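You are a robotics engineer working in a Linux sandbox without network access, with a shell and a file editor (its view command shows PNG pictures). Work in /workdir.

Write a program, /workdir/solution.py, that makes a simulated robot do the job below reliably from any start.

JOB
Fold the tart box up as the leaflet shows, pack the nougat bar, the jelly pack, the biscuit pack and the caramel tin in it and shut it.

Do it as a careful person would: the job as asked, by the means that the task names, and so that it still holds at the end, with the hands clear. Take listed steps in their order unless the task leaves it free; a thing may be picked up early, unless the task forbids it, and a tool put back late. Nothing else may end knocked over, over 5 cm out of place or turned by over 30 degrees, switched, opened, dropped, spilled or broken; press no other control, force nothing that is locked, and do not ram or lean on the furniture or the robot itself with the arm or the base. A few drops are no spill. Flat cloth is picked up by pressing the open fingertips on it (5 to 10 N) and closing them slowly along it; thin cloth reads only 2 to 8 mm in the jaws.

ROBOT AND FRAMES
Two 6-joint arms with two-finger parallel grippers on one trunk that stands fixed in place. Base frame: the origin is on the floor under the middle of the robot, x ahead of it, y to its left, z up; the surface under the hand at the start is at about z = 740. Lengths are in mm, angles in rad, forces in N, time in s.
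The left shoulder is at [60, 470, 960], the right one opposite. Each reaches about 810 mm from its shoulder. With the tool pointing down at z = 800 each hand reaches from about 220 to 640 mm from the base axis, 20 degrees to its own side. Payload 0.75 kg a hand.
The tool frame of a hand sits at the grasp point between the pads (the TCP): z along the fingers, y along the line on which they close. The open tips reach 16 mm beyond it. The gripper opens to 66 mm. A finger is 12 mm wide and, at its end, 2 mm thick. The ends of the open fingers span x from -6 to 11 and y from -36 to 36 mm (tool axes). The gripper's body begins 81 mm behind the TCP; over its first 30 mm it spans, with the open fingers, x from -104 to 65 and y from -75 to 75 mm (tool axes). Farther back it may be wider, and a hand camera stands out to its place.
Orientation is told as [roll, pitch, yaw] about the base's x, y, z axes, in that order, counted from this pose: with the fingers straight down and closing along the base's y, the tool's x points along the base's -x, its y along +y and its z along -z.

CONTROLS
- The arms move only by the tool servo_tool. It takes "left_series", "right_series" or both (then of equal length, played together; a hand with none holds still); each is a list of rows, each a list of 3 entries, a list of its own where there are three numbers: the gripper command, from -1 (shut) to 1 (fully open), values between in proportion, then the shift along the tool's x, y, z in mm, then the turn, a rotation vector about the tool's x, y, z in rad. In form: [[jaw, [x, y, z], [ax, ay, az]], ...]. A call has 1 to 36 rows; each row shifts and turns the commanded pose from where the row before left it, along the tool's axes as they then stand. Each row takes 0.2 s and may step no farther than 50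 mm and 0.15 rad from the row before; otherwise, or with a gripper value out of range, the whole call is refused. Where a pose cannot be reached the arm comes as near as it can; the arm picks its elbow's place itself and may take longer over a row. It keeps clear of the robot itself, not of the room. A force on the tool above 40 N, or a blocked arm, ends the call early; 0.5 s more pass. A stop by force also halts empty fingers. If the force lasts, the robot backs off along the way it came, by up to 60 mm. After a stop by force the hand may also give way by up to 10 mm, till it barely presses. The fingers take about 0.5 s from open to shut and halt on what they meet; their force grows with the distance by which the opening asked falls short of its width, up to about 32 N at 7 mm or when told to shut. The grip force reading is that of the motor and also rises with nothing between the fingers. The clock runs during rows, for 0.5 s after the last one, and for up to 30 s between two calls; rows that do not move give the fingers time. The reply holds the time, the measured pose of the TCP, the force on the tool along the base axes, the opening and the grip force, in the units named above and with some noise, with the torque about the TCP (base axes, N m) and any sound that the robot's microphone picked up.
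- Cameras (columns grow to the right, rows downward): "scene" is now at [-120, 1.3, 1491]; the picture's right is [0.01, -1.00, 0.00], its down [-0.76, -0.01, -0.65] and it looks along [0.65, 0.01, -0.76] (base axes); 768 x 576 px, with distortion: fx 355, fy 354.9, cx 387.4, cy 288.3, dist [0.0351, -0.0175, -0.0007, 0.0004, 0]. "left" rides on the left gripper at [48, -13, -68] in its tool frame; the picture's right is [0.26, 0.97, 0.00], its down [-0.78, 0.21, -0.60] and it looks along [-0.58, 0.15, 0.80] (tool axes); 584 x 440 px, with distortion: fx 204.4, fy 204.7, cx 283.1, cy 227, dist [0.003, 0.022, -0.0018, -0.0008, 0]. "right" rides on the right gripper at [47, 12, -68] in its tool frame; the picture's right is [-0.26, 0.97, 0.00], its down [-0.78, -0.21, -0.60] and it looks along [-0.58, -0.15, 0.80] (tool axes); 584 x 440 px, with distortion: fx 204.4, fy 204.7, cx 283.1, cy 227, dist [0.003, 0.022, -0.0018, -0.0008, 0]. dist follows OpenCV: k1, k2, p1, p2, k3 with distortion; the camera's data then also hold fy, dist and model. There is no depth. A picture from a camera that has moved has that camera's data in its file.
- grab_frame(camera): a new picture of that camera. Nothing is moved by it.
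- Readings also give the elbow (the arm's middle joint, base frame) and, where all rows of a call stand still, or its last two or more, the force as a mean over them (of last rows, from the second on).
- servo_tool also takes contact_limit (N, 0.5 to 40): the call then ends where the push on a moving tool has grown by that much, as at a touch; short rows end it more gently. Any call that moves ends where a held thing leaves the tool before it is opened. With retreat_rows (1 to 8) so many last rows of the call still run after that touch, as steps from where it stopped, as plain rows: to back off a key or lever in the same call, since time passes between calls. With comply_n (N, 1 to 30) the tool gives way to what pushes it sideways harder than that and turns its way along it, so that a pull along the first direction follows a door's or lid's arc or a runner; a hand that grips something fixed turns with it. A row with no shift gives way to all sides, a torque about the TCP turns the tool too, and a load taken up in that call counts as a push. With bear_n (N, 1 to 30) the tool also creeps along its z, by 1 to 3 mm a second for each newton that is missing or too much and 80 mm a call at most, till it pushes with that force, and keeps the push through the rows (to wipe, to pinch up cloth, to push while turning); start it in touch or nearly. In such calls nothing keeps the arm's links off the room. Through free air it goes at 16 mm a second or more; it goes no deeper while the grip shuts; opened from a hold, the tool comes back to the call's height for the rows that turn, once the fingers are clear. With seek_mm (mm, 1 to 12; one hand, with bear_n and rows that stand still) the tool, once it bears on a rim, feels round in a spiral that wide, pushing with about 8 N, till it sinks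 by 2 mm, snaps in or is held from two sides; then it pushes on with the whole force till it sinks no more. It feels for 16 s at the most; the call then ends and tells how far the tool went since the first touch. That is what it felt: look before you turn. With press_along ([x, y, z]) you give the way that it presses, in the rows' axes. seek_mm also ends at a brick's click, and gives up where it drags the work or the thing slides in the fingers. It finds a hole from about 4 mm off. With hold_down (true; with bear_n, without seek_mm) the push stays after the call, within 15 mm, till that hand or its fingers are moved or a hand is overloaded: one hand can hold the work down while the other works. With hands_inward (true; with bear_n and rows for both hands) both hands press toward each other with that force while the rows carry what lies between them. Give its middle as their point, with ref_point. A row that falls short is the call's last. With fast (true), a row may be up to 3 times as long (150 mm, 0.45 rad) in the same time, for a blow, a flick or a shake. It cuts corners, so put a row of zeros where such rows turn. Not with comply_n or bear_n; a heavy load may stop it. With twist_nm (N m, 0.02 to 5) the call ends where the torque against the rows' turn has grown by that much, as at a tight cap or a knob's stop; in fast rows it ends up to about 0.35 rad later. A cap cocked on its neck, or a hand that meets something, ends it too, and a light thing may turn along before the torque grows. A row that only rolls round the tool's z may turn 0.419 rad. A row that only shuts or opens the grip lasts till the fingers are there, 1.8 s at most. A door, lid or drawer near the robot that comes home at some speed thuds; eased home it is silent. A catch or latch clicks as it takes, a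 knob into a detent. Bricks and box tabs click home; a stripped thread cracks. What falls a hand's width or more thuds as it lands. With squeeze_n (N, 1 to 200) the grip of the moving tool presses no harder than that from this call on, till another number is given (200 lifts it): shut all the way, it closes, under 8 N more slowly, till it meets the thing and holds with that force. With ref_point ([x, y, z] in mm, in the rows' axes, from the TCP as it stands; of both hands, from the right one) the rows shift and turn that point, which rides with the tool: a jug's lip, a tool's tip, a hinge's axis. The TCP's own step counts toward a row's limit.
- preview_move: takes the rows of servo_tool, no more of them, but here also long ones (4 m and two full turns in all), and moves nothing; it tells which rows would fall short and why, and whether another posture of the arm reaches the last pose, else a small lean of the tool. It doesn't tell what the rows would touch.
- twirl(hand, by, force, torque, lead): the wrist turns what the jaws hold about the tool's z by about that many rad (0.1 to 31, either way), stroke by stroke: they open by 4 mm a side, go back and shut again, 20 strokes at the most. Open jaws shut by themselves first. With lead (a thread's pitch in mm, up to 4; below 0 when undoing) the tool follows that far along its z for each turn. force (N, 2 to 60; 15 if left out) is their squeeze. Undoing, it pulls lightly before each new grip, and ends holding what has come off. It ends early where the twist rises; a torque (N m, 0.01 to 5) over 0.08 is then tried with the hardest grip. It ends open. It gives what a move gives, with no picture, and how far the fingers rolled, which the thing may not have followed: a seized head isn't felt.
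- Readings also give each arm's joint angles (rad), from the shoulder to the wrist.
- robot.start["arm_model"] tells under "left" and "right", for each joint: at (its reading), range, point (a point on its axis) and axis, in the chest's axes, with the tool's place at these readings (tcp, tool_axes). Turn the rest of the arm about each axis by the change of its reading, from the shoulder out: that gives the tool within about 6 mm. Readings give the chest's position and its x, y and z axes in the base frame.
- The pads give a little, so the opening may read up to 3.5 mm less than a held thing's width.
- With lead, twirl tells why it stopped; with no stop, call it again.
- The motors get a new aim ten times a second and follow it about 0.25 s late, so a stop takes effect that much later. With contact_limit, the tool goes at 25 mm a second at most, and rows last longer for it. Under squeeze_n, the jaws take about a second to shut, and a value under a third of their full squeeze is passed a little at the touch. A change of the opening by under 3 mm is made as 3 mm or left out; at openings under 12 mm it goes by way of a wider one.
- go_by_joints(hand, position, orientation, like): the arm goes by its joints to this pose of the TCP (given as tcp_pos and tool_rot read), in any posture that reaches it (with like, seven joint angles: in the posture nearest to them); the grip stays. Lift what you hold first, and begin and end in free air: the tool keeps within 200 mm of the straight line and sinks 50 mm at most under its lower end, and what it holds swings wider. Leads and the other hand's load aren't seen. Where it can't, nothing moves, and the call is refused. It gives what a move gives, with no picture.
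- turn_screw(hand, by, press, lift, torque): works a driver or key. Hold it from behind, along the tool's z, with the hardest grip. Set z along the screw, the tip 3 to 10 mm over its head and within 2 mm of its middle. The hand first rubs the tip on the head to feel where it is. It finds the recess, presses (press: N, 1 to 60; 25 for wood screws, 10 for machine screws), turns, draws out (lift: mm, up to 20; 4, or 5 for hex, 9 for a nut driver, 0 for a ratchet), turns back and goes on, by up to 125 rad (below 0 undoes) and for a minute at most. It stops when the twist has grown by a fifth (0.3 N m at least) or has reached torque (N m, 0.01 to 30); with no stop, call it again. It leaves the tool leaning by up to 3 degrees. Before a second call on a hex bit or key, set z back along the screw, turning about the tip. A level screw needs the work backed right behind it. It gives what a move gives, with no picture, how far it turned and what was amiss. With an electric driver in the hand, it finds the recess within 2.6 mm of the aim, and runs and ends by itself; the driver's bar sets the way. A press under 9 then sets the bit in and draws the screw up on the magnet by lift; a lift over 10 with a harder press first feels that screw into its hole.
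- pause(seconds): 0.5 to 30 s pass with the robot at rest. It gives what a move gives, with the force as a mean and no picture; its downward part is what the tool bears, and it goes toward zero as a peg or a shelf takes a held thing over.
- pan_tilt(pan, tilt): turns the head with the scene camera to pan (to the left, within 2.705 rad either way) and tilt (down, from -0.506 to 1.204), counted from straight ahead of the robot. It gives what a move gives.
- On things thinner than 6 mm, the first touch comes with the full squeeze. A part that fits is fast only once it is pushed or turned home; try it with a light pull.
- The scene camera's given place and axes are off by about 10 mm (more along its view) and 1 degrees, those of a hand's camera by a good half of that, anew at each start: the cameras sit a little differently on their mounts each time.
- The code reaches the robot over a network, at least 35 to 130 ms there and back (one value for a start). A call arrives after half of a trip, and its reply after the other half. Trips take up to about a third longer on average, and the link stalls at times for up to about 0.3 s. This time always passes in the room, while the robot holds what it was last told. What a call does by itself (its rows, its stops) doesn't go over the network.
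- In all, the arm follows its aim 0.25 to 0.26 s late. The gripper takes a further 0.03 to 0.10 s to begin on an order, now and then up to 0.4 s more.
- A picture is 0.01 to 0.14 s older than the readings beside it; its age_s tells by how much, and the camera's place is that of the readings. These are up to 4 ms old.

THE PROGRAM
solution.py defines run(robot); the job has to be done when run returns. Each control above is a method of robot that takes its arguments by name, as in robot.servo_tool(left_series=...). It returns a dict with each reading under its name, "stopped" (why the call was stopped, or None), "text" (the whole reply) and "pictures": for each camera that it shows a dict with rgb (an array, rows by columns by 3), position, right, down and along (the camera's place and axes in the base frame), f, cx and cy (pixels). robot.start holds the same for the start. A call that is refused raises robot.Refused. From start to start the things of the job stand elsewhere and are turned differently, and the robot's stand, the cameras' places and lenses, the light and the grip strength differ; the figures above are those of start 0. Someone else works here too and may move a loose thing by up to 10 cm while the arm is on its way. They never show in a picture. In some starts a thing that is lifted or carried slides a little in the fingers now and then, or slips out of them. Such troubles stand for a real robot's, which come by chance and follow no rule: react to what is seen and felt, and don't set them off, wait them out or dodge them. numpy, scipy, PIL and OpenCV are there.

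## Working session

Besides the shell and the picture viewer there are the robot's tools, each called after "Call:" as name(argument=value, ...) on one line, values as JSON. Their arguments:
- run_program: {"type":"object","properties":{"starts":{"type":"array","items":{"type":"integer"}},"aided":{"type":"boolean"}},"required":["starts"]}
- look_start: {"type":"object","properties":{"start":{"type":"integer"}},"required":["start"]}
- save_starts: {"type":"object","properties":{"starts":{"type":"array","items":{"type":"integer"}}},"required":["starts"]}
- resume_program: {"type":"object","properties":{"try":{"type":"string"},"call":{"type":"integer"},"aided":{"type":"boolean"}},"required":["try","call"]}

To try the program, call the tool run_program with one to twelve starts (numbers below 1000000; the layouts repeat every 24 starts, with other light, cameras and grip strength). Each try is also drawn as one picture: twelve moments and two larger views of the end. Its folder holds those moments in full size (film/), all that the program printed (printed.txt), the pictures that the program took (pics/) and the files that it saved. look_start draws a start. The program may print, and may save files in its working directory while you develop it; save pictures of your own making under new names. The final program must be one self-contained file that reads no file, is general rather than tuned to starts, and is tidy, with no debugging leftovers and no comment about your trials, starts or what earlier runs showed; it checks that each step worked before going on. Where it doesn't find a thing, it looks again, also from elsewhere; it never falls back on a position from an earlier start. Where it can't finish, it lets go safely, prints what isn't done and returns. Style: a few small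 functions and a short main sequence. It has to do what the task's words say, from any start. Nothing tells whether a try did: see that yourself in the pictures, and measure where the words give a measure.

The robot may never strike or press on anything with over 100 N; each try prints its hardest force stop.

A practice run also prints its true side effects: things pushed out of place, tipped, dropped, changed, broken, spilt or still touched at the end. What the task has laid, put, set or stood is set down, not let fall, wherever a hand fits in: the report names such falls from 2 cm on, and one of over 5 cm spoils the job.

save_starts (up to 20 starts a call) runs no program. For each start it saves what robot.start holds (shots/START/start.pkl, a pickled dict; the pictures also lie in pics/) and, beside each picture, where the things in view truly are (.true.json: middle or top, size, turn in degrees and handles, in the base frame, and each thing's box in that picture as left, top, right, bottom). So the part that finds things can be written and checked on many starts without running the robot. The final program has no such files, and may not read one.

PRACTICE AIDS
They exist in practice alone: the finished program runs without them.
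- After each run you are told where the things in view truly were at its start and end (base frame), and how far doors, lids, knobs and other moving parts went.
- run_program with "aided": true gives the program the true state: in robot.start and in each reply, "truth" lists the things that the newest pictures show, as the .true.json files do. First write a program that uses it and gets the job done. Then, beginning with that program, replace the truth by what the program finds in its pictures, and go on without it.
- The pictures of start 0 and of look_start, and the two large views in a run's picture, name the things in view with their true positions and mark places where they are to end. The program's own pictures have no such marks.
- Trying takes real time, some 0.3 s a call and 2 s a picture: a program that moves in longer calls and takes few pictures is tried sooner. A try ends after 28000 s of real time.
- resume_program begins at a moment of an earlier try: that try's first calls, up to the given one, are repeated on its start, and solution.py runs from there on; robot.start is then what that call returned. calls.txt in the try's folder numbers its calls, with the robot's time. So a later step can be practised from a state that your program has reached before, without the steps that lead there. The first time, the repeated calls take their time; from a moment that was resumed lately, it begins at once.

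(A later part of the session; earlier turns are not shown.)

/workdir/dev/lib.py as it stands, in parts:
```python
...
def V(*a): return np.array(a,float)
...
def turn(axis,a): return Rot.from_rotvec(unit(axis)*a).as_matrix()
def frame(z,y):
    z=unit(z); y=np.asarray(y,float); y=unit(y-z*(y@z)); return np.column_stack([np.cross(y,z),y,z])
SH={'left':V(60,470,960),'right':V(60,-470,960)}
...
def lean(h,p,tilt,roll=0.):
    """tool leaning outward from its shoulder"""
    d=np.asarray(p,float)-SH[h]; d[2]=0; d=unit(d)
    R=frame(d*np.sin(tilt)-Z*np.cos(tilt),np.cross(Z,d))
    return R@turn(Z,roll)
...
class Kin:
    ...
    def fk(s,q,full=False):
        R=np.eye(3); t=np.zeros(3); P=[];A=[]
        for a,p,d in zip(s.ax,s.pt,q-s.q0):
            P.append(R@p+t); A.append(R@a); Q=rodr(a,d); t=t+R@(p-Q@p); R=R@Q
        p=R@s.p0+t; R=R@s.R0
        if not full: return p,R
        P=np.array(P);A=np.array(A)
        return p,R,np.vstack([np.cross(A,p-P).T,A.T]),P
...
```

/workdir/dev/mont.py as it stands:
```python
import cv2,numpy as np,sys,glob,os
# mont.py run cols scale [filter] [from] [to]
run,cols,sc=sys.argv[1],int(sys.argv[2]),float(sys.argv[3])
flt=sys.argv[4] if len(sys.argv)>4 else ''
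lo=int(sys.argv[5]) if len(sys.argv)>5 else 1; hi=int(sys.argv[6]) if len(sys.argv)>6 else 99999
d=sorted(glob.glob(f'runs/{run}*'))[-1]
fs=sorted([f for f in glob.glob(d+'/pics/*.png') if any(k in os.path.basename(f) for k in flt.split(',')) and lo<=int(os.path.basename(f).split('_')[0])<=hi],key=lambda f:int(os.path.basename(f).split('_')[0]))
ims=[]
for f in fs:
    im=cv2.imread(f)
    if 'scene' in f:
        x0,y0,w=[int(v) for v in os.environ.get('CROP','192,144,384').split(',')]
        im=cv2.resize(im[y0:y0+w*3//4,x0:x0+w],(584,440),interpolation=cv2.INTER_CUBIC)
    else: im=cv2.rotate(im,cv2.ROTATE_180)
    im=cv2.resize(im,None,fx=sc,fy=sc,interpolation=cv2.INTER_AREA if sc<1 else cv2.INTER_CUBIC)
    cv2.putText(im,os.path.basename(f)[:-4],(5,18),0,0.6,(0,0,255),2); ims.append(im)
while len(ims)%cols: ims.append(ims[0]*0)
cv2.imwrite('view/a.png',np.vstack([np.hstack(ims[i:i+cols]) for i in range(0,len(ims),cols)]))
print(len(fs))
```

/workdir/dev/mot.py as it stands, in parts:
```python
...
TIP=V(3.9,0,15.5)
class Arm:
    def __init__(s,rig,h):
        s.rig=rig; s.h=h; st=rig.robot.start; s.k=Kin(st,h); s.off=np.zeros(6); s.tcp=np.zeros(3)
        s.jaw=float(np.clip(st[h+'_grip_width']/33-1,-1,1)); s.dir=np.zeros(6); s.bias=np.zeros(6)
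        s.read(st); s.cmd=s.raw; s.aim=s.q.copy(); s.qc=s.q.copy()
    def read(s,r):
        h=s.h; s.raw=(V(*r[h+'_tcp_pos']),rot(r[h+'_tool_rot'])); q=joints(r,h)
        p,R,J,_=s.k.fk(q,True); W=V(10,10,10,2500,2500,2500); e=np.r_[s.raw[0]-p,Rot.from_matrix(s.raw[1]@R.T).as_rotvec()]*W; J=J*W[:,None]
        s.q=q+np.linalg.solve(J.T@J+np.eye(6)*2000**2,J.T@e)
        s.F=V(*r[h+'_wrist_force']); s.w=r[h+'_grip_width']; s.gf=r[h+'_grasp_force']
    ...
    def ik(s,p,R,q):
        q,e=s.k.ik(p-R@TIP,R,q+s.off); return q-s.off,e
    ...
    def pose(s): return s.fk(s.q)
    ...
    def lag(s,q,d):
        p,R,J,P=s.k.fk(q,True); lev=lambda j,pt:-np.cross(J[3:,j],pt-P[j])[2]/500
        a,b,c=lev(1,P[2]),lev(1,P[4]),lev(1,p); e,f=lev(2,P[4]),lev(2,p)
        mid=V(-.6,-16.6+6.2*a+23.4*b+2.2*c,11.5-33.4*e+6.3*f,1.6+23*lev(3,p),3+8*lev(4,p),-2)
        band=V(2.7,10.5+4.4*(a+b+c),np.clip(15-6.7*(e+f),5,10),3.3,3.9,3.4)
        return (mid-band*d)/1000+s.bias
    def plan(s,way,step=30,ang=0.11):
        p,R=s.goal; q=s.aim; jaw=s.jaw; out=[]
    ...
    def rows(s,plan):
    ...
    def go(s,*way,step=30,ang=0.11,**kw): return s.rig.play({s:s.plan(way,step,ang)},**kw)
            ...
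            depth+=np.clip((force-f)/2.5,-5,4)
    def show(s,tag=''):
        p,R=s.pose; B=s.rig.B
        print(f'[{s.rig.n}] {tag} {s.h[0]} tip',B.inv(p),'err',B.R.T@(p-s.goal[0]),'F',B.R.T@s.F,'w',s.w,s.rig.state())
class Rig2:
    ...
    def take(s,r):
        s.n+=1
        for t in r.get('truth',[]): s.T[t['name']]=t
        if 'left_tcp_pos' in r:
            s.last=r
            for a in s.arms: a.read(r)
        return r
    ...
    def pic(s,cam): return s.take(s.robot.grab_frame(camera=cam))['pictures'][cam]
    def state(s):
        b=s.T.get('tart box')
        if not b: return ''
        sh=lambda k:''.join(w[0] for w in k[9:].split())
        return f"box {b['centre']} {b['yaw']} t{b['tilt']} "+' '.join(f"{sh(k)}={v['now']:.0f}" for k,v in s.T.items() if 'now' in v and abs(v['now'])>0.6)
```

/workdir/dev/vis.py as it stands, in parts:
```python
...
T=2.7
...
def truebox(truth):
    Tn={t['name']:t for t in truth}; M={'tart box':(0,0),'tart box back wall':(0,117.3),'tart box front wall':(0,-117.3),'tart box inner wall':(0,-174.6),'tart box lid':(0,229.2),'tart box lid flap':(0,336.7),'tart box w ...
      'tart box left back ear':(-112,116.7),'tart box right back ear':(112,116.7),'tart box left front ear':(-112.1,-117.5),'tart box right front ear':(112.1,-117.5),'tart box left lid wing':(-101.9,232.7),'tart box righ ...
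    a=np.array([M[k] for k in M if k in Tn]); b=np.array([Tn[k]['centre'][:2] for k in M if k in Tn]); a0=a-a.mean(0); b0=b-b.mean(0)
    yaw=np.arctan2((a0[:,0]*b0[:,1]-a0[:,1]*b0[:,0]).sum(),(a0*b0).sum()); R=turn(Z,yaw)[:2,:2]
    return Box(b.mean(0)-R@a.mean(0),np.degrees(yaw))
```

Call:
run_program(starts=[21], aided=true)

```text
start 21: the program ran to its end; ended at 50 s after 26 calls; force stops 0; side effects: tart box is still touched; picture: runs/012_start21/film.png
truly, at the start (base frame, mm): tart box middle [459.0, 6.0, 741.0], turned -170.0 degrees; nougat bar middle [436.0, 375.0, 749.0], turned -77.0 degrees; tart box inside top [459.0, 4.0, 743.0], turned -170.0 degrees; jelly pack middle [598.0, 345.0, 749.0], turned -168.0 degrees; biscuit pack middle [491.0, -494.0, 749.0], turned -168.0 degrees; caramel tin middle [323.0, -387.0, 749.0], turned 152.0 degrees; tart box right back ear middle [368.0, -128.0, 741.0], turned to 0.0 degrees (shut 90.0, open 0.0); tart box right front ear middle [328.0, 102.0, 741.0], turned to -0.0 degrees (shut 90.0, open 0.0); tart box right side middle [348.0, -13.0, 741.0], turned to 0.0 degrees (shut 90.0, open 0.0); tart box wall top middle [434.0, 150.0, 741.0], turned to -0.0 degrees (shut 90.0, open 0.0); tart box inner wall middle [429.0, 178.0, 741.0], turned to 0.0 degrees (shut 90.0, open 0.0); tart box front wall middle [439.0, 121.0, 741.0], turned to -0.0 degrees (shut 90.0, open 0.0); tart box right lid wing middle [398.0, -241.0, 741.0], turned to 0.0 degrees (shut 90.0, open 0.0); tart box back wall middle [479.0, -110.0, 741.0], turned to -0.0 degrees (shut 90.0, open 0.0); tart box lid middle [498.0, -220.0, 741.0], turned to 0.0 degrees (shut 90.0, open 0.0); tart box left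 front ear middle [549.0, 141.0, 741.0], turned to -0.0 degrees (shut 90.0, open 0.0)
truly, at the end (base frame, mm): tart box middle [470.0, 9.0, 741.0], turned -173.0 degrees; nougat bar middle [436.0, 375.0, 749.0], turned -77.0 degrees; tart box inside top [470.0, 8.0, 743.0], turned -173.0 degrees; jelly pack middle [598.0, 345.0, 749.0], turned -168.0 degrees; biscuit pack middle [491.0, -494.0, 749.0], turned -168.0 degrees; caramel tin middle [323.0, -387.0, 749.0], turned 152.0 degrees; tart box back wall middle [485.0, -107.0, 741.0], turned to 0.0 degrees (shut 90.0, open 0.0); tart box right back ear middle [374.0, -120.0, 742.0], turned to 0.0 degrees (shut 90.0, open 0.0); tart box right side middle [359.0, -5.0, 741.0], turned to 0.0 degrees (shut 90.0, open 0.0); tart box right front ear middle [344.0, 112.0, 742.0], turned to 0.0 degrees (shut 90.0, open 0.0); tart box left back ear middle [596.0, -93.0, 742.0], turned to 0.0 degrees (shut 90.0, open 0.0); tart box front wall middle [456.0, 126.0, 742.0], turned to -0.0 degrees (shut 90.0, open 0.0); tart box left side middle [582.0, 23.0, 742.0], turned to 0.0 degrees (shut 90.0, open 0.0); tart box lid middle [499.0, -218.0, 742.0], turned to -0.0 degrees (shut 90.0, open 0.0); tart box wall top middle [452.0, 154.0, 742.0], turned to 0.0 degrees (shut 90.0, open 0.0); tart box right lid wing middle [398.0, -234.0, 742.0], turned to 0.0 degrees (shut 90.0, open 0.0)
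truly, parts that move: tart box right back ear turns from 90 (shut) to 0 (open) degrees: 0 at the start, 0 to 0 on the way, 0 at the end; tart box right front ear turns from 90 (shut) to 0 (open) degrees: -0 at the start, -0 to -0 on the way, 0 at the end; tart box right side turns from 90 (shut) to 0 (open) degrees: 0 at the start, 0 to 0 on the way, 0 at the end; tart box wall top turns from 90 (shut) to 0 (open) degrees: -0 at the start, -0 to -0 on the way, 0 at the end; tart box inner wall turns from 90 (shut) to 0 (open) degrees: 0 at the start, 0 to 0 on the way, -0 at the end; tart box front wall turns from 90 (shut) to 0 (open) degrees: -0 at the start, -0 to -0 on the way, -0 at the end; tart box right lid wing turns from 90 (shut) to 0 (open) degrees: 0 at the start, 0 to 0 on the way, 0 at the end; tart box back wall turns from 90 (shut) to 0 (open) degrees: -0 at the start, -0 to -0 on the way, 0 at the end
[2]  r tip [23.8 65.7  3.9] err [-6.2 -4.3 13.2] F [ 7.5  4.8 13. ] w 0.0 box [462.0, 9.0, 741.0] -170.0 t0 
[4]  l tip [112.3 -32.2  12.1] err [-2.2  1.   1.2] F [ 3.7 -8.8  6.8] w 66.0 box [463.0, 10.0, 741.0] -170.0 t0 
[5] 138 1.5 l tip [106.4 -30.8  12. ] err [-0.2  2.4  1. ] F [ 4.6 -9.7  5.3] w 66.0 box [463.0, 10.0, 741.0] -170.0 t0 
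[6] 132 1.5 l tip [103.8 -29.7  11.9] err [3.3 3.4 1. ] F [  7.1 -10.6   3.2] w 66.0 box [463.0, 10.0, 741.0] -170.0 t0 
[7] 126 1.5 l tip [ 98.6 -29.4  12. ] err [4.1 3.7 1. ] F [ 5.9 -9.7  3.5] w 66.0 box [468.0, 9.0, 741.0] -172.0 t0 
[8] 124 3.0 l tip [ 97.3 -31.9  12.2] err [ 4.8  1.3 -0.2] F [ 1.  10.1 -6.2] w 66.0 box [469.0, 9.0, 741.0] -173.0 t0 
[9] 123 5.0 l tip [ 91.2 -33.1  15.5] err [-0.3  0.1  1.1] F [ 1.4 -1.1 -4.7] w 66.0 box [470.0, 9.0, 741.0] -173.0 t0 
[10] 122 7.0 l tip [ 89.7 -32.1  17. ] err [-0.8  1.1  0.5] F [ 1.  -2.8 -5.6] w 66.0 box [470.0, 9.0, 741.0] -173.0 t0 
[11] 121 10.0 l tip [ 88.3 -33.   19.2] err [-1.3  0.2 -0.2] F [-1.9  6.8 -5.1] w 66.0 box [470.0, 9.0, 741.0] -173.0 t0 
[12] 120 13.0 l tip [ 87.9 -33.7  20.7] err [-0.7 -0.6 -1.7] F [-1.7  3.  -7.1] w 66.0 box [470.0, 9.0, 741.0] -173.0 t0 
[14] 118 18.0 l tip [ 85.6 -32.1  27.9] err [-0.9  1.1  0.4] F [ 1.  -2.  -6.1] w 66.0 box [470.0, 9.0, 741.0] -173.0 t0 
[15] 115 24.0 l tip [ 83.2 -32.5  34.2] err [-0.3  0.6  0.7] F [ 1.2 -1.1 -5.3] w 66.0 box [470.0, 9.0, 741.0] -173.0 t0 
[16] 110 30.0 l tip [ 78.9 -32.5  39. ] err [ 0.4  0.6 -0.4] F [ 0.7 -2.3 -6.1] w 66.0 box [470.0, 9.0, 741.0] -173.0 t0 
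[17] 100 38.0 l tip [ 68.1 -32.8  47.3] err [-0.5  0.4 -0.1] F [ 0.9 -2.6 -5.6] w 66.0 box [470.0, 9.0, 741.0] -173.0 t0 
[18] 85 40.0 l tip [ 52.9 -32.2  49.6] err [-0.7  0.9  0.2] F [ 4.6 -8.9  2. ] w 66.0 box [470.0, 9.0, 741.0] -173.0 t0 
[20] 70 36.0 l tip [ 38.1 -32.   46.7] err [-0.4  1.1  1.2] F [ 5.8 -9.4  2.5] w 66.0 box [470.0, 9.0, 741.0] -173.0 t0 
[21] 55 25.0 l tip [ 24.1 -32.5  34.5] err [0.6 0.7 0.1] F [ 4.9 -8.9  3.4] w 66.0 box [470.0, 9.0, 741.0] -173.0 t0 
[22] 48 14.0 l tip [ 17.2 -31.9  24.4] err [0.6 1.3 1. ] F [ 5.2 -9.2  2.4] w 66.0 box [470.0, 9.0, 741.0] -173.0 t0 
[23] away l tip [ 66.6 -31.   80.7] err [-1.9  2.2  1.3] F [-5.4 10.5 -2.7] w 66.0 box [470.0, 9.0, 741.0] -173.0 t0 
box [470.0, 9.0, 741.0] -173.0 t0 
box [470.0, 9.0, 741.0] -173.0 t0
```

```bash
cd /workdir; cat dev/fric2.py; python3 - <<'EOF'
import pickle,sys
sys.path.insert(0,'dev')
D=pickle.load(open('runs/009_start21/log.pkl','rb'))
print(D.keys(), len(D['log']))
for l in D['log'][:2]+D['log'][-2:]: print({k:(v if k!='pic' else '..') for k,v in l.items()})
print(D['start']['arm_model']['left'])
EOF
```

```text
from lib import *
np.set_printoptions(precision=2)
S=[]
for s in (8,21,4):
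    D=pickle.load(open(f'runs/009_start{s}/log.pkl','rb'))
    for h in SH:
        k=Kin(D['start'],h)
        for l in D['log']:
            if l['h']==h and 'qb' in l:
                p,R,J,P=k.fk(l['qb'],True)
                l['lev']=lambda j,pt,J=J,P=P: -np.cross(J[3:,j],pt-P[j])[2]/500
                l['pts']=(P[2],P[4],p); l['id']=(s,h); l['R']=R; S.append(l)
ids=sorted({l['id'] for l in S})
for j in range(6):
  for mode in (0,1,2):
    A=[];b=[];I=[]
    for l in S:
        mv=l['qb'][j]-l['qa'][j]
        if abs(mv)<0.008 or np.sign(mv)!=np.sign(l['d'][j]): continue
        if j in(3,5) and abs(l['qb'][4])<0.5: continue
        sg=np.sign(mv); e,w,p=l['pts']; f=[1,sg]
        if j==1: L=[l['lev'](j,e),l['lev'](j,w),l['lev'](j,p)]; f+=L+[sg*(L[0]+L[1]+L[2])/3]
        if j==2: L=[l['lev'](j,w),l['lev'](j,p)]; f+=L+[sg*(L[0]+L[1])/2]
        if j in(3,4): L=l['lev'](j,p); f+=[L]
        if mode>=1: f+=[np.sign(l['d'][i]) for i in range(6) if i!=j]
        if mode==2: f+=[float(l['id']==i) for i in ids[1:]]
        A.append(f); b.append((l['qb'][j]-l['qc'][j])*1000)
    A=np.array(A);b=np.array(b); x=np.linalg.lstsq(A,b,rcond=None)[0]
    print(j,len(b),'sd %.1f'%np.std(A@x-b),x)
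dict_keys(['log', 'start', 'scene']) 104
{'h': 'left', 'qa': array([0.87439775, 0.82508954, 0.9518465 , 0.18310297, 1.06640215,
       0.22766778]), 'qb': array([0.89444675, 0.88112367, 0.96932018, 0.1336308 , 1.03204236,
       0.16377042]), 'qc': array([0.89819944, 0.88626456, 0.98667168, 0.13194123, 1.02112899,
       0.15480192]), 'd': array([ 0.025,  0.055,  0.035, -0.06 , -0.04 , -0.06 ]), 'F': [3.0, -3.0, 3.1], 'T': [0.15, 0.19, 0.01], 'pose': (array([423.6, -19.8, 830.4]), array([[-0.77157061,  0.63194529,  0.07296529],
       [ 0.59388975,  0.75667272, -0.27338866],
       [-0.22797752, -0.16760531, -0.95913227]]))}
{'h': 'left', 'qa': array([0.89444675, 0.88112367, 0.96932018, 0.1336308 , 1.03204236,
       0.16377042]), 'qb': array([0.91988305, 0.87062246, 0.95804517, 0.18477481, 1.0580016 ,
       0.21197855]), 'qc': array([0.92319943, 0.83126413, 0.95167259, 0.19194129, 1.06112832,
       0.21480183]), 'd': array([ 0.025, -0.055, -0.035,  0.06 ,  0.04 ,  0.06 ]), 'F': [-1.2, 2.1, -4.9], 'T': [-0.14, -0.24, 0.0], 'pose': (array([403.6, -34.2, 840.7]), array([[-0.80113057,  0.59782477,  0.02820196],
       [ 0.56351022,  0.76934328, -0.30094378],
       [-0.20160863, -0.22520317, -0.95322479]]))}
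{'h': 'right', 'jaw': 0.0, 'pose': (array([374.4, -29.4, 858.2]), array([[-0.96481436, -0.16471295,  0.20494608],
       [-0.17556681,  0.98381545, -0.0358252 ],
       [-0.19572824, -0.0705464 , -0.97811741]])), 'pic': '..'}
{'h': 'right', 'jaw': 65.8, 'pose': (array([374.4, -30. , 857.6]), array([[-0.96463831, -0.165081  ,  0.20547797],
       [-0.17653154,  0.98353896, -0.03857102],
       [-0.19572824, -0.07348043, -0.97790137]])), 'pic': '..'}
{'at': [0.89326, 0.22602, 0.00017, 1.28718, -0.00157, 1.64148, 0.89134], 'range': [[-3.05433, 3.05433], [-1.81514, 1.22173], [0.0, 0.0], [0.03491, 3.10669], [-3.05433, 3.05433], [-1.8326, 2.19911], [-3.05433, 3.05433]], 'point': [[60.0, 470.0, -48.0], [60.0, 470.0, 0.0], [60.0, 470.0, 0.0], [138.5, 372.4, 279.0], [263.7, 216.8, 290.5], [326.3, 139.1, 296.3], [325.5, 140.2, 191.5]], 'axis': [[0.0, 0.0, -1.0], [0.7791, 0.6269, 0.0], [0.0, 0.0, 0.0], [0.7791, 0.6269, 0.0], [-0.6259, 0.7778, -0.0575], [0.779, 0.627, 0.0015], [0.0072, -0.0113, 0.9999]], 'slides': [False, False, False, False, False, False, False], 'tcp': [324.9, 141.3, 96.5], 'tool_axes': [[-1.0, 0.0009, 0.0064], [0.001, 0.9999, 0.0113], [-0.0064, 0.0113, -0.9999]]}
```

```bash
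cd /workdir; cat > dev/stiff.py <<'EOF'
from lib import *
np.set_printoptions(precision=2)
for s in (8,21,4):
    D=pickle.load(open(f'runs/009_start{s}/log.pkl','rb'))
    for h in SH:
        k=Kin(D['start'],h); E=[];Tq=[];LV=[]
        for l in D['log']:
            if l['h']==h and 'qb' in l and abs(l['qb'][4])>0.5:
                p,R,J,P=k.fk(l['qb'],True)
                tau=J[:3].T@V(*l['F'])/1000+J[3:].T@V(*l['T'])
                E.append(l['qb']-l['qc']); Tq.append(tau)
                lev=lambda j,pt:-np.cross(J[3:,j],pt-P[j])[2]/500
                LV.append([[1,lev(j,P[2])*(j<2),lev(j,P[4])*(j<3),lev(j,p)] for j in range(6)])
        E=np.array(E);Tq=np.array(Tq);LV=np.array(LV); out=[]
        for j in range(6):
            A=np.c_[Tq[:,j],LV[:,j]]; x=np.linalg.lstsq(A,E[:,j]*1000,rcond=None)[0]
            out.append(f'{x[0]:.1f}({np.std(A@x-E[:,j]*1000):.1f}) |t|{np.median(abs(Tq[:,j])):.2f}')
        print(s,h,len(E),'  '.join(out))
EOF
cd /workdir && python3 dev/stiff.py
```

```text
8 left 36 2.0(2.9) |t|0.41  7.1(18.9) |t|1.57  2.2(7.3) |t|2.11  5.5(6.5) |t|0.12  0.9(5.9) |t|1.71  35.1(5.8) |t|0.03
8 right 36 1.7(2.9) |t|0.28  9.3(17.0) |t|1.24  2.7(6.3) |t|1.71  2.2(6.5) |t|0.13  0.2(6.1) |t|1.21  19.7(6.4) |t|0.04
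21 left 33 3.1(3.5) |t|0.22  7.9(17.9) |t|1.17  3.3(5.6) |t|2.10  8.9(6.8) |t|0.16  -0.0(6.0) |t|1.27  6.0(6.6) |t|0.04
21 right 36 1.2(3.2) |t|0.30  10.3(14.5) |t|1.04  3.2(4.9) |t|1.42  4.0(6.2) |t|0.12  -0.2(5.0) |t|0.50  20.1(6.5) |t|0.03
4 left 42 4.4(2.7) |t|0.23  7.1(16.4) |t|1.07  3.1(3.5) |t|2.19  10.5(6.3) |t|0.15  0.0(3.4) |t|0.93  32.7(6.7) |t|0.04
4 right 36 2.5(2.7) |t|0.30  8.9(15.3) |t|1.42  3.5(6.1) |t|1.69  4.2(6.8) |t|0.09  -0.4(7.3) |t|0.58  11.1(7.8) |t|0.03
```

```bash
cd /workdir; cat > solution.py <<'EOF'
import sys; sys.path.insert(0,'/workdir/dev')
from mot import *
from vis import truebox
def run(robot):
    g=Rig2(robot); B=g.B=truebox(robot.start['truth']); L,Rr=g.left,g.right
    X=pickle.load(open('/workdir/dev/calib.pkl','rb'))
    L.off=X[21,'left'][0][:6]; Rr.off=X[21,'right'][0][:6]
    log=[]; a=L; rng=np.random.default_rng(0)
    for P,t in ((V(340,260,740),0.1),(V(520,270,740),0.6)):
        R=lean('left',P,t)
        a.go((P+Z*80,R,-1),(P+Z*14,R)); a.go((P+Z*4,R),(P-Z*2,R),step=3)
        for i in range(30):
            d=V(0,0,-1.5*i) if i<6 else V(0,0,-8)+rng.uniform(-1,1,3)*V(5,5,3)
            Q=R if i<12 else Rot.from_rotvec(rng.uniform(-.03,.03,3)).as_matrix()@R
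            p,Rc=a.cmd
            if i==0: p0,R0_=a.cmd
            pn=p0+d; Rn=Q@R.T@R0_
            r=g.take(robot.servo_tool(left_series=[[-1,(Rc.T@(pn-p)).tolist(),Rot.from_matrix(Rc.T@Rn).as_rotvec().tolist()]]+[[-1,[0,0,0],[0,0,0]]]*2)); a.cmd=(pn,Rn)
            qc,_=a.k.ik(pn,Rn,a.q)
            log.append(dict(t=t,q=a.q,qc=qc,F=a.F,T=V(*r['left_ft_torque']),d=d,tip=a.pose[0]))
            if r['stopped']: print(r['stopped']); break
        a.go((P+Z*80,R))
    pickle.dump((log,robot.start['arm_model']),open('log.pkl','wb'))
EOF
```

```text
(no output)
```

Call:
run_program(starts=[21])

```text
start 21: the program crashed; ended at 0 s after 0 calls; force stops 0; side effects: none; picture: runs/013_start21/film.png
truly, at the start (base frame, mm): tart box middle [459.0, 6.0, 741.0], turned -170.0 degrees; nougat bar middle [436.0, 375.0, 749.0], turned -77.0 degrees; tart box inside top [459.0, 4.0, 743.0], turned -170.0 degrees; jelly pack middle [598.0, 345.0, 749.0], turned -168.0 degrees; biscuit pack middle [491.0, -494.0, 749.0], turned -168.0 degrees; caramel tin middle [323.0, -387.0, 749.0], turned 152.0 degrees; tart box right back ear middle [368.0, -128.0, 741.0], turned to 0.0 degrees (shut 90.0, open 0.0); tart box right front ear middle [328.0, 102.0, 741.0], turned to -0.0 degrees (shut 90.0, open 0.0); tart box right side middle [348.0, -13.0, 741.0], turned to 0.0 degrees (shut 90.0, open 0.0); tart box wall top middle [434.0, 150.0, 741.0], turned to -0.0 degrees (shut 90.0, open 0.0); tart box inner wall middle [429.0, 178.0, 741.0], turned to 0.0 degrees (shut 90.0, open 0.0); tart box front wall middle [439.0, 121.0, 741.0], turned to -0.0 degrees (shut 90.0, open 0.0); tart box right lid wing middle [398.0, -241.0, 741.0], turned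 to 0.0 degrees (shut 90.0, open 0.0); tart box back wall middle [479.0, -110.0, 741.0], turned to -0.0 degrees (shut 90.0, open 0.0); tart box lid middle [498.0, -220.0, 741.0], turned to 0.0 degrees (shut 90.0, open 0.0); tart box left front ear middle [549.0, 141.0, 741.0], turned to -0.0 degrees (shut 90.0, open 0.0)
truly, at the end (base frame, mm): tart box middle [459.0, 6.0, 741.0], turned -170.0 degrees; nougat bar middle [436.0, 375.0, 749.0], turned -77.0 degrees; tart box inside top [459.0, 4.0, 743.0], turned -170.0 degrees; jelly pack middle [598.0, 345.0, 749.0], turned -168.0 degrees; biscuit pack middle [491.0, -494.0, 749.0], turned -168.0 degrees; caramel tin middle [323.0, -387.0, 749.0], turned 152.0 degrees; tart box right back ear middle [368.0, -128.0, 741.0], turned to 0.0 degrees (shut 90.0, open 0.0); tart box right front ear middle [328.0, 102.0, 741.0], turned to -0.0 degrees (shut 90.0, open 0.0); tart box right side middle [348.0, -13.0, 741.0], turned to 0.0 degrees (shut 90.0, open 0.0); tart box wall top middle [434.0, 150.0, 741.0], turned to -0.0 degrees (shut 90.0, open 0.0); tart box inner wall middle [429.0, 178.0, 741.0], turned to 0.0 degrees (shut 90.0, open 0.0); tart box front wall middle [439.0, 121.0, 741.0], turned to -0.0 degrees (shut 90.0, open 0.0); tart box right lid wing middle [398.0, -241.0, 741.0], turned to 0.0 degrees (shut 90.0, open 0.0); tart box back wall middle [479.0, -110.0, 741.0], turned to -0.0 degrees (shut 90.0, open 0.0); tart box lid middle [498.0, -220.0, 741.0], turned to 0.0 degrees (shut 90.0, open 0.0); tart box left front ear middle [549.0, 141.0, 741.0], turned to -0.0 degrees (shut 90.0, open 0.0)
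truly, parts that move: tart box right back ear turns from 90 (shut) to 0 (open) degrees: 0 at the start, 0 to 0 on the way, 0 at the end; tart box right front ear turns from 90 (shut) to 0 (open) degrees: -0 at the start, -0 to -0 on the way, -0 at the end; tart box right side turns from 90 (shut) to 0 (open) degrees: 0 at the start, 0 to 0 on the way, 0 at the end; tart box wall top turns from 90 (shut) to 0 (open) degrees: -0 at the start, -0 to -0 on the way, -0 at the end; tart box inner wall turns from 90 (shut) to 0 (open) degrees: 0 at the start, 0 to 0 on the way, 0 at the end; tart box front wall turns from 90 (shut) to 0 (open) degrees: -0 at the start, -0 to -0 on the way, -0 at the end; tart box right lid wing turns from 90 (shut) to 0 (open) degrees: 0 at the start, 0 to 0 on the way, 0 at the end; tart box back wall turns from 90 (shut) to 0 (open) degrees: -0 at the start, -0 to -0 on the way, -0 at the end
Traceback (most recent call last):
  File "solution.py", line 5, in run
    g=Rig2(robot); B=g.B=truebox(robot.start['truth']); L,Rr=g.left,g.right
                                 ~~~~~~~~~~~^^^^^^^^^
KeyError: 'truth'
```

```bash
cd /workdir; cat > dev/stiff.py <<'EOF'
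from lib import *
import glob
log,_=pickle.load(open(sorted(glob.glob('runs/013*'))[0]+'/log.pkl','rb'))
k=Kin(pickle.load(open('shots/21/start.pkl','rb')),'left')
for t in (0.1,0.6):
    E=[];Tq=[]
    for l in log:
        if l['t']!=t: continue
        p,R,J,P=k.fk(l['q'],True); tau=J[:3].T@l['F']/1000+J[3:].T@l['T']; E.append((l['q']-l['qc'])*1000); Tq.append(tau)
        if len(E)<14: print(l['d'],l['tip'],'F',l['F'],'e',E[-1],'tau',tau)
    E=np.array(E);Tq=np.array(Tq)
    for j in range(6):
        A=np.c_[E[3:,j],np.ones(len(E)-3)]; x=np.linalg.lstsq(A,Tq[3:,j],rcond=None)[0]
        print(j,'K %.0f'%(x[0]*1000),'c %.2f res %.2f of %.2f'%(x[1],np.std(A@x-Tq[3:,j]),np.std(Tq[3:,j])))
EOF
python3 dev/stiff.py
```

```text
Traceback (most recent call last):
  File "/workdir/dev/stiff.py", line 3, in <module>
    log,_=pickle.load(open(sorted(glob.glob('runs/013*'))[0]+'/log.pkl','rb'))
                      ~~~~^^^^^^^^^^^^^^^^^^^^^^^^^^^^^^^^^^^^^^^^^^^^^^^^^^^
FileNotFoundError: [Errno 2] No such file or directory: 'runs/013_start21/log.pkl'
```

Call:
run_program(starts=[21], aided=true)

```text
start 21: the program ran to its end; ended at 56 s after 42 calls; force stops 1, the hardest at 42 N; side effects: none; picture: runs/014_start21/film.png
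truly, at the start (base frame, mm): tart box middle [459.0, 6.0, 741.0], turned -170.0 degrees; nougat bar middle [436.0, 375.0, 749.0], turned -77.0 degrees; tart box inside top [459.0, 4.0, 743.0], turned -170.0 degrees; jelly pack middle [598.0, 345.0, 749.0], turned -168.0 degrees; biscuit pack middle [491.0, -494.0, 749.0], turned -168.0 degrees; caramel tin middle [323.0, -387.0, 749.0], turned 152.0 degrees; tart box right back ear middle [368.0, -128.0, 741.0], turned to 0.0 degrees (shut 90.0, open 0.0); tart box right front ear middle [328.0, 102.0, 741.0], turned to -0.0 degrees (shut 90.0, open 0.0); tart box right side middle [348.0, -13.0, 741.0], turned to 0.0 degrees (shut 90.0, open 0.0); tart box wall top middle [434.0, 150.0, 741.0], turned to -0.0 degrees (shut 90.0, open 0.0); tart box inner wall middle [429.0, 178.0, 741.0], turned to 0.0 degrees (shut 90.0, open 0.0); tart box front wall middle [439.0, 121.0, 741.0], turned to -0.0 degrees (shut 90.0, open 0.0); tart box right lid wing middle [398.0, -241.0, 741.0], turned to 0.0 degrees (shut 90.0, open 0.0); tart box back wall middle [479.0, -110.0, 741.0], turned to -0.0 degrees (shut 90.0, open 0.0); tart box lid middle [498.0, -220.0, 741.0], turned to 0.0 degrees (shut 90.0, open 0.0); tart box left front ear middle [549.0, 141.0, 741.0], turned to -0.0 degrees (shut 90.0, open 0.0)
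truly, at the end (base frame, mm): tart box middle [459.0, 6.0, 741.0], turned -170.0 degrees; nougat bar middle [436.0, 375.0, 749.0], turned -77.0 degrees; tart box inside top [459.0, 4.0, 743.0], turned -170.0 degrees; jelly pack middle [598.0, 345.0, 749.0], turned -168.0 degrees; biscuit pack middle [491.0, -494.0, 749.0], turned -168.0 degrees; caramel tin middle [323.0, -387.0, 749.0], turned 152.0 degrees; tart box inner wall middle [429.0, 178.0, 741.0], turned to 0.0 degrees (shut 90.0, open 0.0); tart box left front ear middle [549.0, 141.0, 741.0], turned to -0.0 degrees (shut 90.0, open 0.0); tart box wall top middle [434.0, 150.0, 741.0], turned to -0.0 degrees (shut 90.0, open 0.0); tart box front wall middle [439.0, 121.0, 741.0], turned to -0.0 degrees (shut 90.0, open 0.0); tart box left side middle [569.0, 25.0, 741.0], turned to 0.0 degrees (shut 90.0, open 0.0); tart box right front ear middle [328.0, 102.0, 741.0], turned to -0.0 degrees (shut 90.0, open 0.0); tart box right back ear middle [368.0, -128.0, 741.0], turned to 0.0 degrees (shut 90.0, open 0.0); tart box right side middle [348.0, -13.0, 741.0], turned to 0.0 degrees (shut 90.0, open 0.0); tart box right lid wing middle [398.0, -241.0, 741.0], turned to 0.0 degrees (shut 90.0, open 0.0); leaflet middle [801.0, 70.0, 873.0], turned -81.0 degrees
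truly, parts that move: tart box right back ear turns from 90 (shut) to 0 (open) degrees: 0 at the start, 0 to 0 on the way, 0 at the end; tart box right front ear turns from 90 (shut) to 0 (open) degrees: -0 at the start, -0 to -0 on the way, -0 at the end; tart box right side turns from 90 (shut) to 0 (open) degrees: 0 at the start, 0 to 0 on the way, 0 at the end; tart box wall top turns from 90 (shut) to 0 (open) degrees: -0 at the start, -0 to -0 on the way, -0 at the end; tart box inner wall turns from 90 (shut) to 0 (open) degrees: 0 at the start, 0 to 0 on the way, 0 at the end; tart box front wall turns from 90 (shut) to 0 (open) degrees: -0 at the start, -0 to -0 on the way, -0 at the end; tart box right lid wing turns from 90 (shut) to 0 (open) degrees: 0 at the start, 0 to 0 on the way, 0 at the end; tart box back wall turns from 90 (shut) to 0 (open) degrees: -0 at the start, -0 to -0 on the way, -0 at the end
stopped in row 3 (left hand): the force on the tool passed its limit at 42 N (the readings are from after the stop); the commanded pose is now the measured one
```

```bash
cd /workdir; sed -i 's/013/014/' dev/stiff.py; python3 dev/stiff.py
```

```text
[ 0.  0. -0.] [340.  258.3 741.3] F [-1.3  1.5 20. ] e [  4.1 -23.9 -10.   11.6  18.3  -8.6] tau [-0.1 -6.1 -2.1 -0.1  0.5 -0.1]
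[ 0.   0.  -1.5] [340.2 258.3 741.3] F [-6.   3.8 21.4] e [  3.4 -28.5  -9.2  12.8  21.1  -9.3] tau [ 0.2 -5.7 -0.2  0.   1.4 -0. ]
[ 0.  0. -3.] [340.2 258.6 741.3] F [-7.7  3.9 27.4] e [  2.5 -33.6  -8.2  14.   25.  -11.3] tau [ 0.6 -7.3 -0.3  0.1  1.8 -0. ]
[ 0.   0.  -4.5] [340.4 258.6 741.2] F [-8.4  4.2 31.6] e [  2.4 -38.1  -7.4  13.7  27.7 -11.3] tau [ 0.7 -8.5 -0.7  0.1  1.9 -0.1]
[ 0.  0. -6.] [340.4 258.6 741.2] F [-11.    6.2  37. ] e [  2.3 -42.7  -7.2  13.8  32.  -11.4] tau [ 0.6 -9.7 -0.   0.1  2.6  0. ]
[ 0.   0.  -7.5] [339.1 256.8 741.6] F [-1.3 -2.6  4.9] e [  7.4 -49.2  -5.7  18.6  35.4 -10.3] tau [ 1.  -1.8 -1.1  0.3 -0.1  0. ]
0 K 69 c 0.46 res 0.03 of 0.16
1 K -645 c -34.61 res 1.86 of 3.48
2 K -386 c -3.21 res 0.29 of 0.42
3 K 39 c -0.42 res 0.02 of 0.09
4 K -249 c 9.34 res 0.85 of 1.16
5 K 64 c 0.70 res 0.03 of 0.04
[ 0.  0. -0.] [525.9 263.3 760.8] F [-8.2  2.4  3.1] e [   8.7  -61.7    0.5  235.8   50.7 -219.5] tau [ 0.6 -0.2  2.3 -0.   0.8 -0. ]
[ 0.   0.  -1.5] [526.2 263.1 761.1] F [-6.7  1.7  3.9] e [   8.8  -65.8    0.5  234.7   53.9 -218.4] tau [ 0.6 -0.9  1.4 -0.1  0.5 -0.1]
[ 0.  0. -3.] [526.3 262.9 760.1] F [-7.2  2.2  3.7] e [   9.   -67.1   -0.7  235.3   57.8 -218.6] tau [ 0.5 -0.6  1.8 -0.   0.6 -0. ]
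[ 0.   0.  -4.5] [526.1 262.9 758.6] F [-4.6  2.   4.2] e [   9.3  -67.5   -1.3  235.9   61.2 -222. ] tau [ 0.1 -1.   1.   0.   0.5  0. ]
[ 0.  0. -6.] [525.4 263.1 756.2] F [-6.1  2.6  4.5] e [   9.3  -66.6   -1.   235.    64.2 -219.3] tau [ 0.1 -0.8  1.7  0.1  0.8  0.1]
[ 0.   0.  -7.5] [526.  262.5 755.6] F [-4.2  2.   5.1] e [  10.4  -67.8   -1.4  230.6   62.4 -214.4] tau [-0.  -1.4  0.7  0.   0.4  0. ]
[  1.4  -2.3 -10.8] [526.  260.7 751.7] F [-6.   1.9  4.8] e [   9.8  -68.8    3.1  189.5   62.2 -174.8] tau [ 0.4 -0.9  1.5  0.   0.8  0. ]
[-4.8  3.1 -5.5] [521.4 263.2 747.9] F [ 6.4 -2.4 -2.8] e [  16.3  -39.9  -18.   190.3   62.4 -172.6] tau [-0.2  0.2 -1.8  0.  -0.6  0. ]
[ 1.1  2.3 -7.7] [524.  263.5 749.6] F [-5.9  1.7  1.2] e [  17.6  -56.6    2.4  196.8   53.5 -179.9] tau [0.4 0.4 2.  0.1 0.7 0.1]
[  4.4   3.2 -11. ] [529.1 263.9 751.4] F [-8.1  2.5  3.1] e [  18.2  -66.8    3.6  181.1   53.8 -162.5] tau [ 0.5 -0.   2.4  0.   0.9  0. ]
[ 3.6 -4.7 -6.6] [529.1 260.1 752.4] F [-6.7  2.7  0.6] e [  5.2 -58.3   1.2 -12.5  52.2  26.7] tau [ 0.2  0.8  2.5 -0.   0.9 -0. ]
[-3.2  3.6 -7.8] [523.  263.9 747.5] F [ 6.2 -3.1 -1.2] e [ 16.4 -45.2 -14.5  75.5  61.3 -59.4] tau [ 0.1 -0.5 -2.3  0.  -0.7  0. ]
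[ -2.   -0.8 -10.8] [523.2 263.  747.8] F [-1.4  0.4  1.1] e [  15.9  -58.7   -0.7  135.9   60.6 -117.3] tau [ 0.1 -0.1  0.5  0.   0.3  0. ]
0 K 8 c 0.17 res 0.33 of 0.35
1 K 24 c 1.06 res 0.60 of 0.65
2 K 11 c -0.13 res 1.58 of 1.59
3 K 0 c 0.02 res 0.03 of 0.04
4 K 5 c 0.01 res 0.54 of 0.57
5 K -0 c 0.02 res 0.03 of 0.04
```

```bash
cd /workdir; python3 - <<'EOF'
s=open('dev/mot.py').read()
s=s.replace("s.bias=np.zeros(6)\n","s.bias=np.zeros(6); s.load=np.zeros(3)\n",1)
s=s.replace("        return (mid-band*d)/1000+s.bias\n","        Jt=J[:3]+np.cross(J[3:].T,R@TIP).T\n        return (mid-band*d)/1000+s.bias-Jt.T@s.load/1000/V(150,265,230,40,110,40)\n")
s=s.replace("    def show(s,tag=''):","    def bear(s,F,n=3):\n        F0=s.load\n        for i in range(1,n+1):\n            s.load=F0+(np.asarray(F,float)-F0)*i/n; r=s.rows([(s.aim,s.jaw)]); rows=r if i==1 else rows+r\n        return s.rig.take(s.rig.robot.servo_tool(**{s.h+'_series':rows}))\n    def show(s,tag=''):")
open('dev/mot.py','w').write(s)
EOF
cat > solution.py <<'EOF'
import sys; sys.path.insert(0,'/workdir/dev')
from mot import *
from vis import truebox
def run(robot):
    g=Rig2(robot); B=g.B=truebox(robot.start['truth']); L,Rr=g.left,g.right
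    X=pickle.load(open('/workdir/dev/calib.pkl','rb'))
    L.off=X[21,'left'][0][:6]; Rr.off=X[21,'right'][0][:6]
    P=B.p(-30,10,2.7); R=frame(B.d(-0.55,0,-0.83),B.d(0,1,0))
    if R[:,0]@Z>0: R=R@turn(Z,np.pi)
    R=lean('right',P,0.6)
    Rr.go((P+Z*80,R,1),(P+Z*14,R)); Rr.go((P+Z*1,R),step=3); Rr.show()
    for f in (7,14,20): Rr.bear(-Z*f,2); Rr.show(f'bear {f}')
    b=g.T['tart box']; B.c[:2]=b['centre'][:2]
    R=frame(B.d(-0.3,0.3,-0.9),B.d(1,0,0))
    if R[:,0]@Z>0: R=R@turn(Z,np.pi)
    o=R[:,1]*np.sign(R[:,1]@B.d(1,0,0))*33
    y=0
    L.go((B.p(150,y,100)-o,R,1),(B.p(148,y,12)-o,R)); L.go((B.p(146,y,1.5)-o,R),step=3); L.show()
    L.go((B.p(138,y,1.5)-o,R),step=3); L.show()
    for f in (4,8,11): L.bear(B.d(-f,0,0),2); L.show(f'push {f}')
    g.pic('left')
    for a in (3,5,7,10,14,20,30,45,60,75,90,110,130,150):
        t=np.radians(a); L.load=-B.d(np.cos(t),0,np.sin(t))*(11 if a<40 else 3)
        L.go((B.p(86.5+51.5*np.cos(t),y,1.5+51.5*np.sin(t))-o,R),step=2); L.show(f'{a}')
        if a in(14,90): g.pic('left')
    L.load=0*Z
    L.go((B.p(60,y,70)-o,R),(B.p(100,y,80)-o,R),step=10); L.show('away')
    for i in range(2): g.take(robot.pause(seconds=5)); print(g.state())
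EOF
```

```text
(no output)
```

Call:
run_program(starts=[21], aided=true)

```text
start 21: the program ran to its end; ended at 64 s after 32 calls; force stops 0; side effects: tart box is still touched; picture: runs/015_start21/film.png
truly, at the start (base frame, mm): tart box middle [459.0, 6.0, 741.0], turned -170.0 degrees; nougat bar middle [436.0, 375.0, 749.0], turned -77.0 degrees; tart box inside top [459.0, 4.0, 743.0], turned -170.0 degrees; jelly pack middle [598.0, 345.0, 749.0], turned -168.0 degrees; biscuit pack middle [491.0, -494.0, 749.0], turned -168.0 degrees; caramel tin middle [323.0, -387.0, 749.0], turned 152.0 degrees; tart box right back ear middle [368.0, -128.0, 741.0], turned to 0.0 degrees (shut 90.0, open 0.0); tart box right front ear middle [328.0, 102.0, 741.0], turned to -0.0 degrees (shut 90.0, open 0.0); tart box right side middle [348.0, -13.0, 741.0], turned to 0.0 degrees (shut 90.0, open 0.0); tart box wall top middle [434.0, 150.0, 741.0], turned to -0.0 degrees (shut 90.0, open 0.0); tart box inner wall middle [429.0, 178.0, 741.0], turned to 0.0 degrees (shut 90.0, open 0.0); tart box front wall middle [439.0, 121.0, 741.0], turned to -0.0 degrees (shut 90.0, open 0.0); tart box right lid wing middle [398.0, -241.0, 741.0], turned to 0.0 degrees (shut 90.0, open 0.0); tart box back wall middle [479.0, -110.0, 741.0], turned to -0.0 degrees (shut 90.0, open 0.0); tart box lid middle [498.0, -220.0, 741.0], turned to 0.0 degrees (shut 90.0, open 0.0); tart box left front ear middle [549.0, 141.0, 741.0], turned to -0.0 degrees (shut 90.0, open 0.0)
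truly, at the end (base frame, mm): tart box middle [473.0, -8.0, 741.0], turned -171.0 degrees; nougat bar middle [436.0, 375.0, 749.0], turned -77.0 degrees; tart box inside top [474.0, -9.0, 743.0], turned -171.0 degrees; jelly pack middle [598.0, 345.0, 749.0], turned -168.0 degrees; biscuit pack middle [491.0, -494.0, 749.0], turned -168.0 degrees; caramel tin middle [323.0, -387.0, 749.0], turned 152.0 degrees; tart box right side middle [363.0, -25.0, 742.0], turned to 0.0 degrees (shut 90.0, open 0.0); tart box left side middle [584.0, 9.0, 742.0], turned to 0.0 degrees (shut 90.0, open 0.0); tart box back wall middle [491.0, -124.0, 741.0], turned to -0.0 degrees (shut 90.0, open 0.0); tart box left back ear middle [602.0, -106.0, 742.0], turned to 0.0 degrees (shut 90.0, open 0.0); tart box right back ear middle [380.0, -140.0, 742.0], turned to 0.0 degrees (shut 90.0, open 0.0); tart box front wall middle [456.0, 108.0, 742.0], turned to 0.0 degrees (shut 90.0, open 0.0); tart box right front ear middle [345.0, 92.0, 742.0], turned to 0.0 degrees (shut 90.0, open 0.0); tart box left front ear middle [567.0, 125.0, 742.0], turned to 0.0 degrees (shut 90.0, open 0.0); tart box wall top middle [452.0, 137.0, 742.0], turned to -0.0 degrees (shut 90.0, open 0.0); tart box inner wall middle [447.0, 165.0, 742.0], turned to -0.0 degrees (shut 90.0, open 0.0)
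truly, parts that move: tart box right back ear turns from 90 (shut) to 0 (open) degrees: 0 at the start, 0 to 0 on the way, 0 at the end; tart box right front ear turns from 90 (shut) to 0 (open) degrees: -0 at the start, -0 to -0 on the way, 0 at the end; tart box right side turns from 90 (shut) to 0 (open) degrees: 0 at the start, 0 to 0.1 on the way, 0 at the end; tart box wall top turns from 90 (shut) to 0 (open) degrees: -0 at the start, -0 to -0 on the way, -0 at the end; tart box inner wall turns from 90 (shut) to 0 (open) degrees: 0 at the start, 0 to 0 on the way, -0 at the end; tart box front wall turns from 90 (shut) to 0 (open) degrees: -0 at the start, -0 to -0 on the way, 0 at the end; tart box right lid wing turns from 90 (shut) to 0 (open) degrees: 0 at the start, 0 to 0 on the way, 0 at the end; tart box back wall turns from 90 (shut) to 0 (open) degrees: -0 at the start, -0 to -0 on the way, -0 at the end
0.4  0.9 -1.4] F [10.  10.  -6.6] w 64.5 box [459.0, 5.0, 741.0] -170.0 t0 
[14] 5 l tip [106.6  -2.8  12.2] err [ 0.2  0.3 -3.2] F [ 9.4 10.2 -8.5] w 64.7 box [459.0, 5.0, 741.0] -170.0 t0 
[15] 7 l tip [106.3  -3.1  12.3] err [ 0.1  0.  -4.9] F [10.7 10.5 -9.9] w 64.7 box [459.0, 5.0, 741.0] -170.0 t0 
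[16] 10 l tip [106.7  -4.2  12.5] err [ 1.  -1.1 -7.4] F [  7.8  14.3 -11.2] w 65.0 box [459.0, 5.0, 741.0] -170.0 t0 
[17] 14 l tip [106.3  -6.1  13.7] err [ 1.3 -2.9 -9.7] F [ 12.7  -0.1 -10.7] w 64.7 box [459.0, 5.0, 741.0] -170.0 t0 
[19] 20 l tip [106.4  -6.7  13.9] err [  3.   -3.6 -14.6] F [  8.5  16.  -11.6] w 64.7 box [459.0, 5.0, 741.0] -170.0 t0 
[20] 30 l tip [106.5 -10.1  15.3] err [  6.9  -7.  -21.4] F [ 11.1   3.2 -13.2] w 64.2 box [459.0, 4.0, 741.0] -170.0 t0 
[21] 45 l tip [109.2  -9.9  17.9] err [ 17.7  -6.7 -29.5] F [  9.5   2.1 -17. ] w 64.2 box [459.0, 4.0, 741.0] -170.0 t0 
[22] 60 l tip [107.6 -10.   21.1] err [ 26.8  -6.8 -34.4] F [ 13.    0.6 -18.7] w 63.7 box [460.0, 3.0, 741.0] -171.0 t0 
  !! 23 ['left hand out of reach, approached as far as the arm can: row 6 (row 6: the arm would meet the other arm; short by 14.0 mm and 0.017 rad)']
[23] 75 l tip [105.   -6.8  26. ] err [0. 0. 0.] F [ 16.8  -2.7 -13.1] w 63.4 box [463.0, 0.0, 741.0] -171.0 t0 
  !! 24 ['left hand out of reach, approached as far as the arm can: row 1 (row 1: the arm would meet the other arm; short by 7.0 mm and 0.017 rad)']
[24] 90 l tip [104.3  -6.4  27.1] err [0. 0. 0.] F [ 16.2   0.4 -11.4] w 63.4 box [463.0, 0.0, 741.0] -171.0 t0 
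  !! 26 ['stopped in row 36 (left hand): the arm was blocked (hand on the other arm); the commanded pose is now the measured one']
[26] 110 l tip [92.2 16.6 54.6] err [0. 0. 0.] F [-1.8  8.1  0.7] w 65.8 box [473.0, -8.0, 741.0] -171.0 t0 
  !! 27 ['left hand out of reach, approached as far as the arm can: row 1 (row 1: the arm would meet the other arm; short by 3.0 mm and 0.0 rad)']
[27] 130 l tip [92.7 15.5 54.2] err [0. 0. 0.] F [-0.3  0.4 -4.6] w 66.0 box [473.0, -8.0, 741.0] -171.0 t0 
[29] 150 l tip [93.9 18.9 56.4] err [83.5 22.1 19.7] F [-0.3  1.2  0.3] w 66.0 box [473.0, -8.0, 741.0] -171.0 t0 
  !! 30 ['left hand out of reach, approached as far as the arm can: row 1 (row 1: the arm would meet the other arm; short by 14.0 mm and 0.017 rad)']
[30] away l tip [93.8 19.2 56.6] err [0. 0. 0.] F [-1.2  4.5 -1.6] w 66.0 box [473.0, -8.0, 741.0] -171.0 t0 
box [473.0, -8.0, 741.0] -171.0 t0 
box [473.0, -8.0, 741.0] -171.0 t0
```

```bash
cd /workdir; head -14 runs/015_start21/printed.txt | cut -c1-150; rm -f view/a.png; python3 dev/mont.py 015 3 0.8 left 1 999
```

```text
[2]  r tip [-30.5  10.    5.1] err [-0.5 -0.   1.4] F [8.1 5.3 3.6] w 66.0 box [459.0, 6.0, 741.0] -170.0 t0 
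[3] bear 7 r tip [-30.9   9.5   4.4] err [-0.9 -0.5  0.7] F [2.6 1.6 8.8] w 65.8 box [459.0, 6.0, 741.0] -170.0 t0 
[4] bear 14 r tip [-30.8   9.6   4.2] err [-0.8 -0.5  0.5] F [-3.9 -4.3 13.3] w 65.8 box [459.0, 6.0, 741.0] -170.0 t0 
[5] bear 20 r tip [-30.8   9.7   4. ] err [-0.8 -0.3  0.3] F [-11.   -8.3  19.7] w 66.0 box [459.0, 6.0, 741.0] -170.0 t0 
[7]  l tip [112.6  -3.   11.8] err [-1.9  0.2  0.8] F [  4.2 -10.5   4.5] w 66.0 box [458.0, 6.0, 741.0] -170.0 t0 
[8]  l tip [109.7  -2.4  11.9] err [3.1 0.8 0.9] F [ 6.1 -9.9  4.6] w 65.5 box [458.0, 6.0, 741.0] -170.0 t0 
[9] push 4 l tip [108.9  -1.8  11.8] err [2.4 1.4 0.9] F [ 10.8 -10.8   5.6] w 65.0 box [458.0, 5.0, 741.0] -170.0 t0 
[10] push 8 l tip [108.3  -1.7  11.9] err [1.8 1.5 1. ] F [ 15.1 -12.3   4.5] w 64.5 box [459.0, 5.0, 741.0] -170.0 t0 
[11] push 11 l tip [107.4  -1.6  11.8] err [0.8 1.6 0.9] F [16.6 -2.   9.2] w 65.0 box [459.0, 5.0, 741.0] -170.0 t0 
[13] 3 l tip [106.9  -2.3  12.2] err [ 0.4  0.9 -1.4] F [10.  10.  -6.6] w 64.5 box [459.0, 5.0, 741.0] -170.0 t0 
[14] 5 l tip [106.6  -2.8  12.2] err [ 0.2  0.3 -3.2] F [ 9.4 10.2 -8.5] w 64.7 box [459.0, 5.0, 741.0] -170.0 t0 
[15] 7 l tip [106.3  -3.1  12.3] err [ 0.1  0.  -4.9] F [10.7 10.5 -9.9] w 64.7 box [459.0, 5.0, 741.0] -170.0 t0 
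[16] 10 l tip [106.7  -4.2  12.5] err [ 1.  -1.1 -7.4] F [  7.8  14.3 -11.2] w 65.0 box [459.0, 5.0, 741.0] -170.0 t0 
[17] 14 l tip [106.3  -6.1  13.7] err [ 1.3 -2.9 -9.7] F [ 12.7  -0.1 -10.7] w 64.7 box [459.0, 5.0, 741.0] -170.0 t0 
3
```

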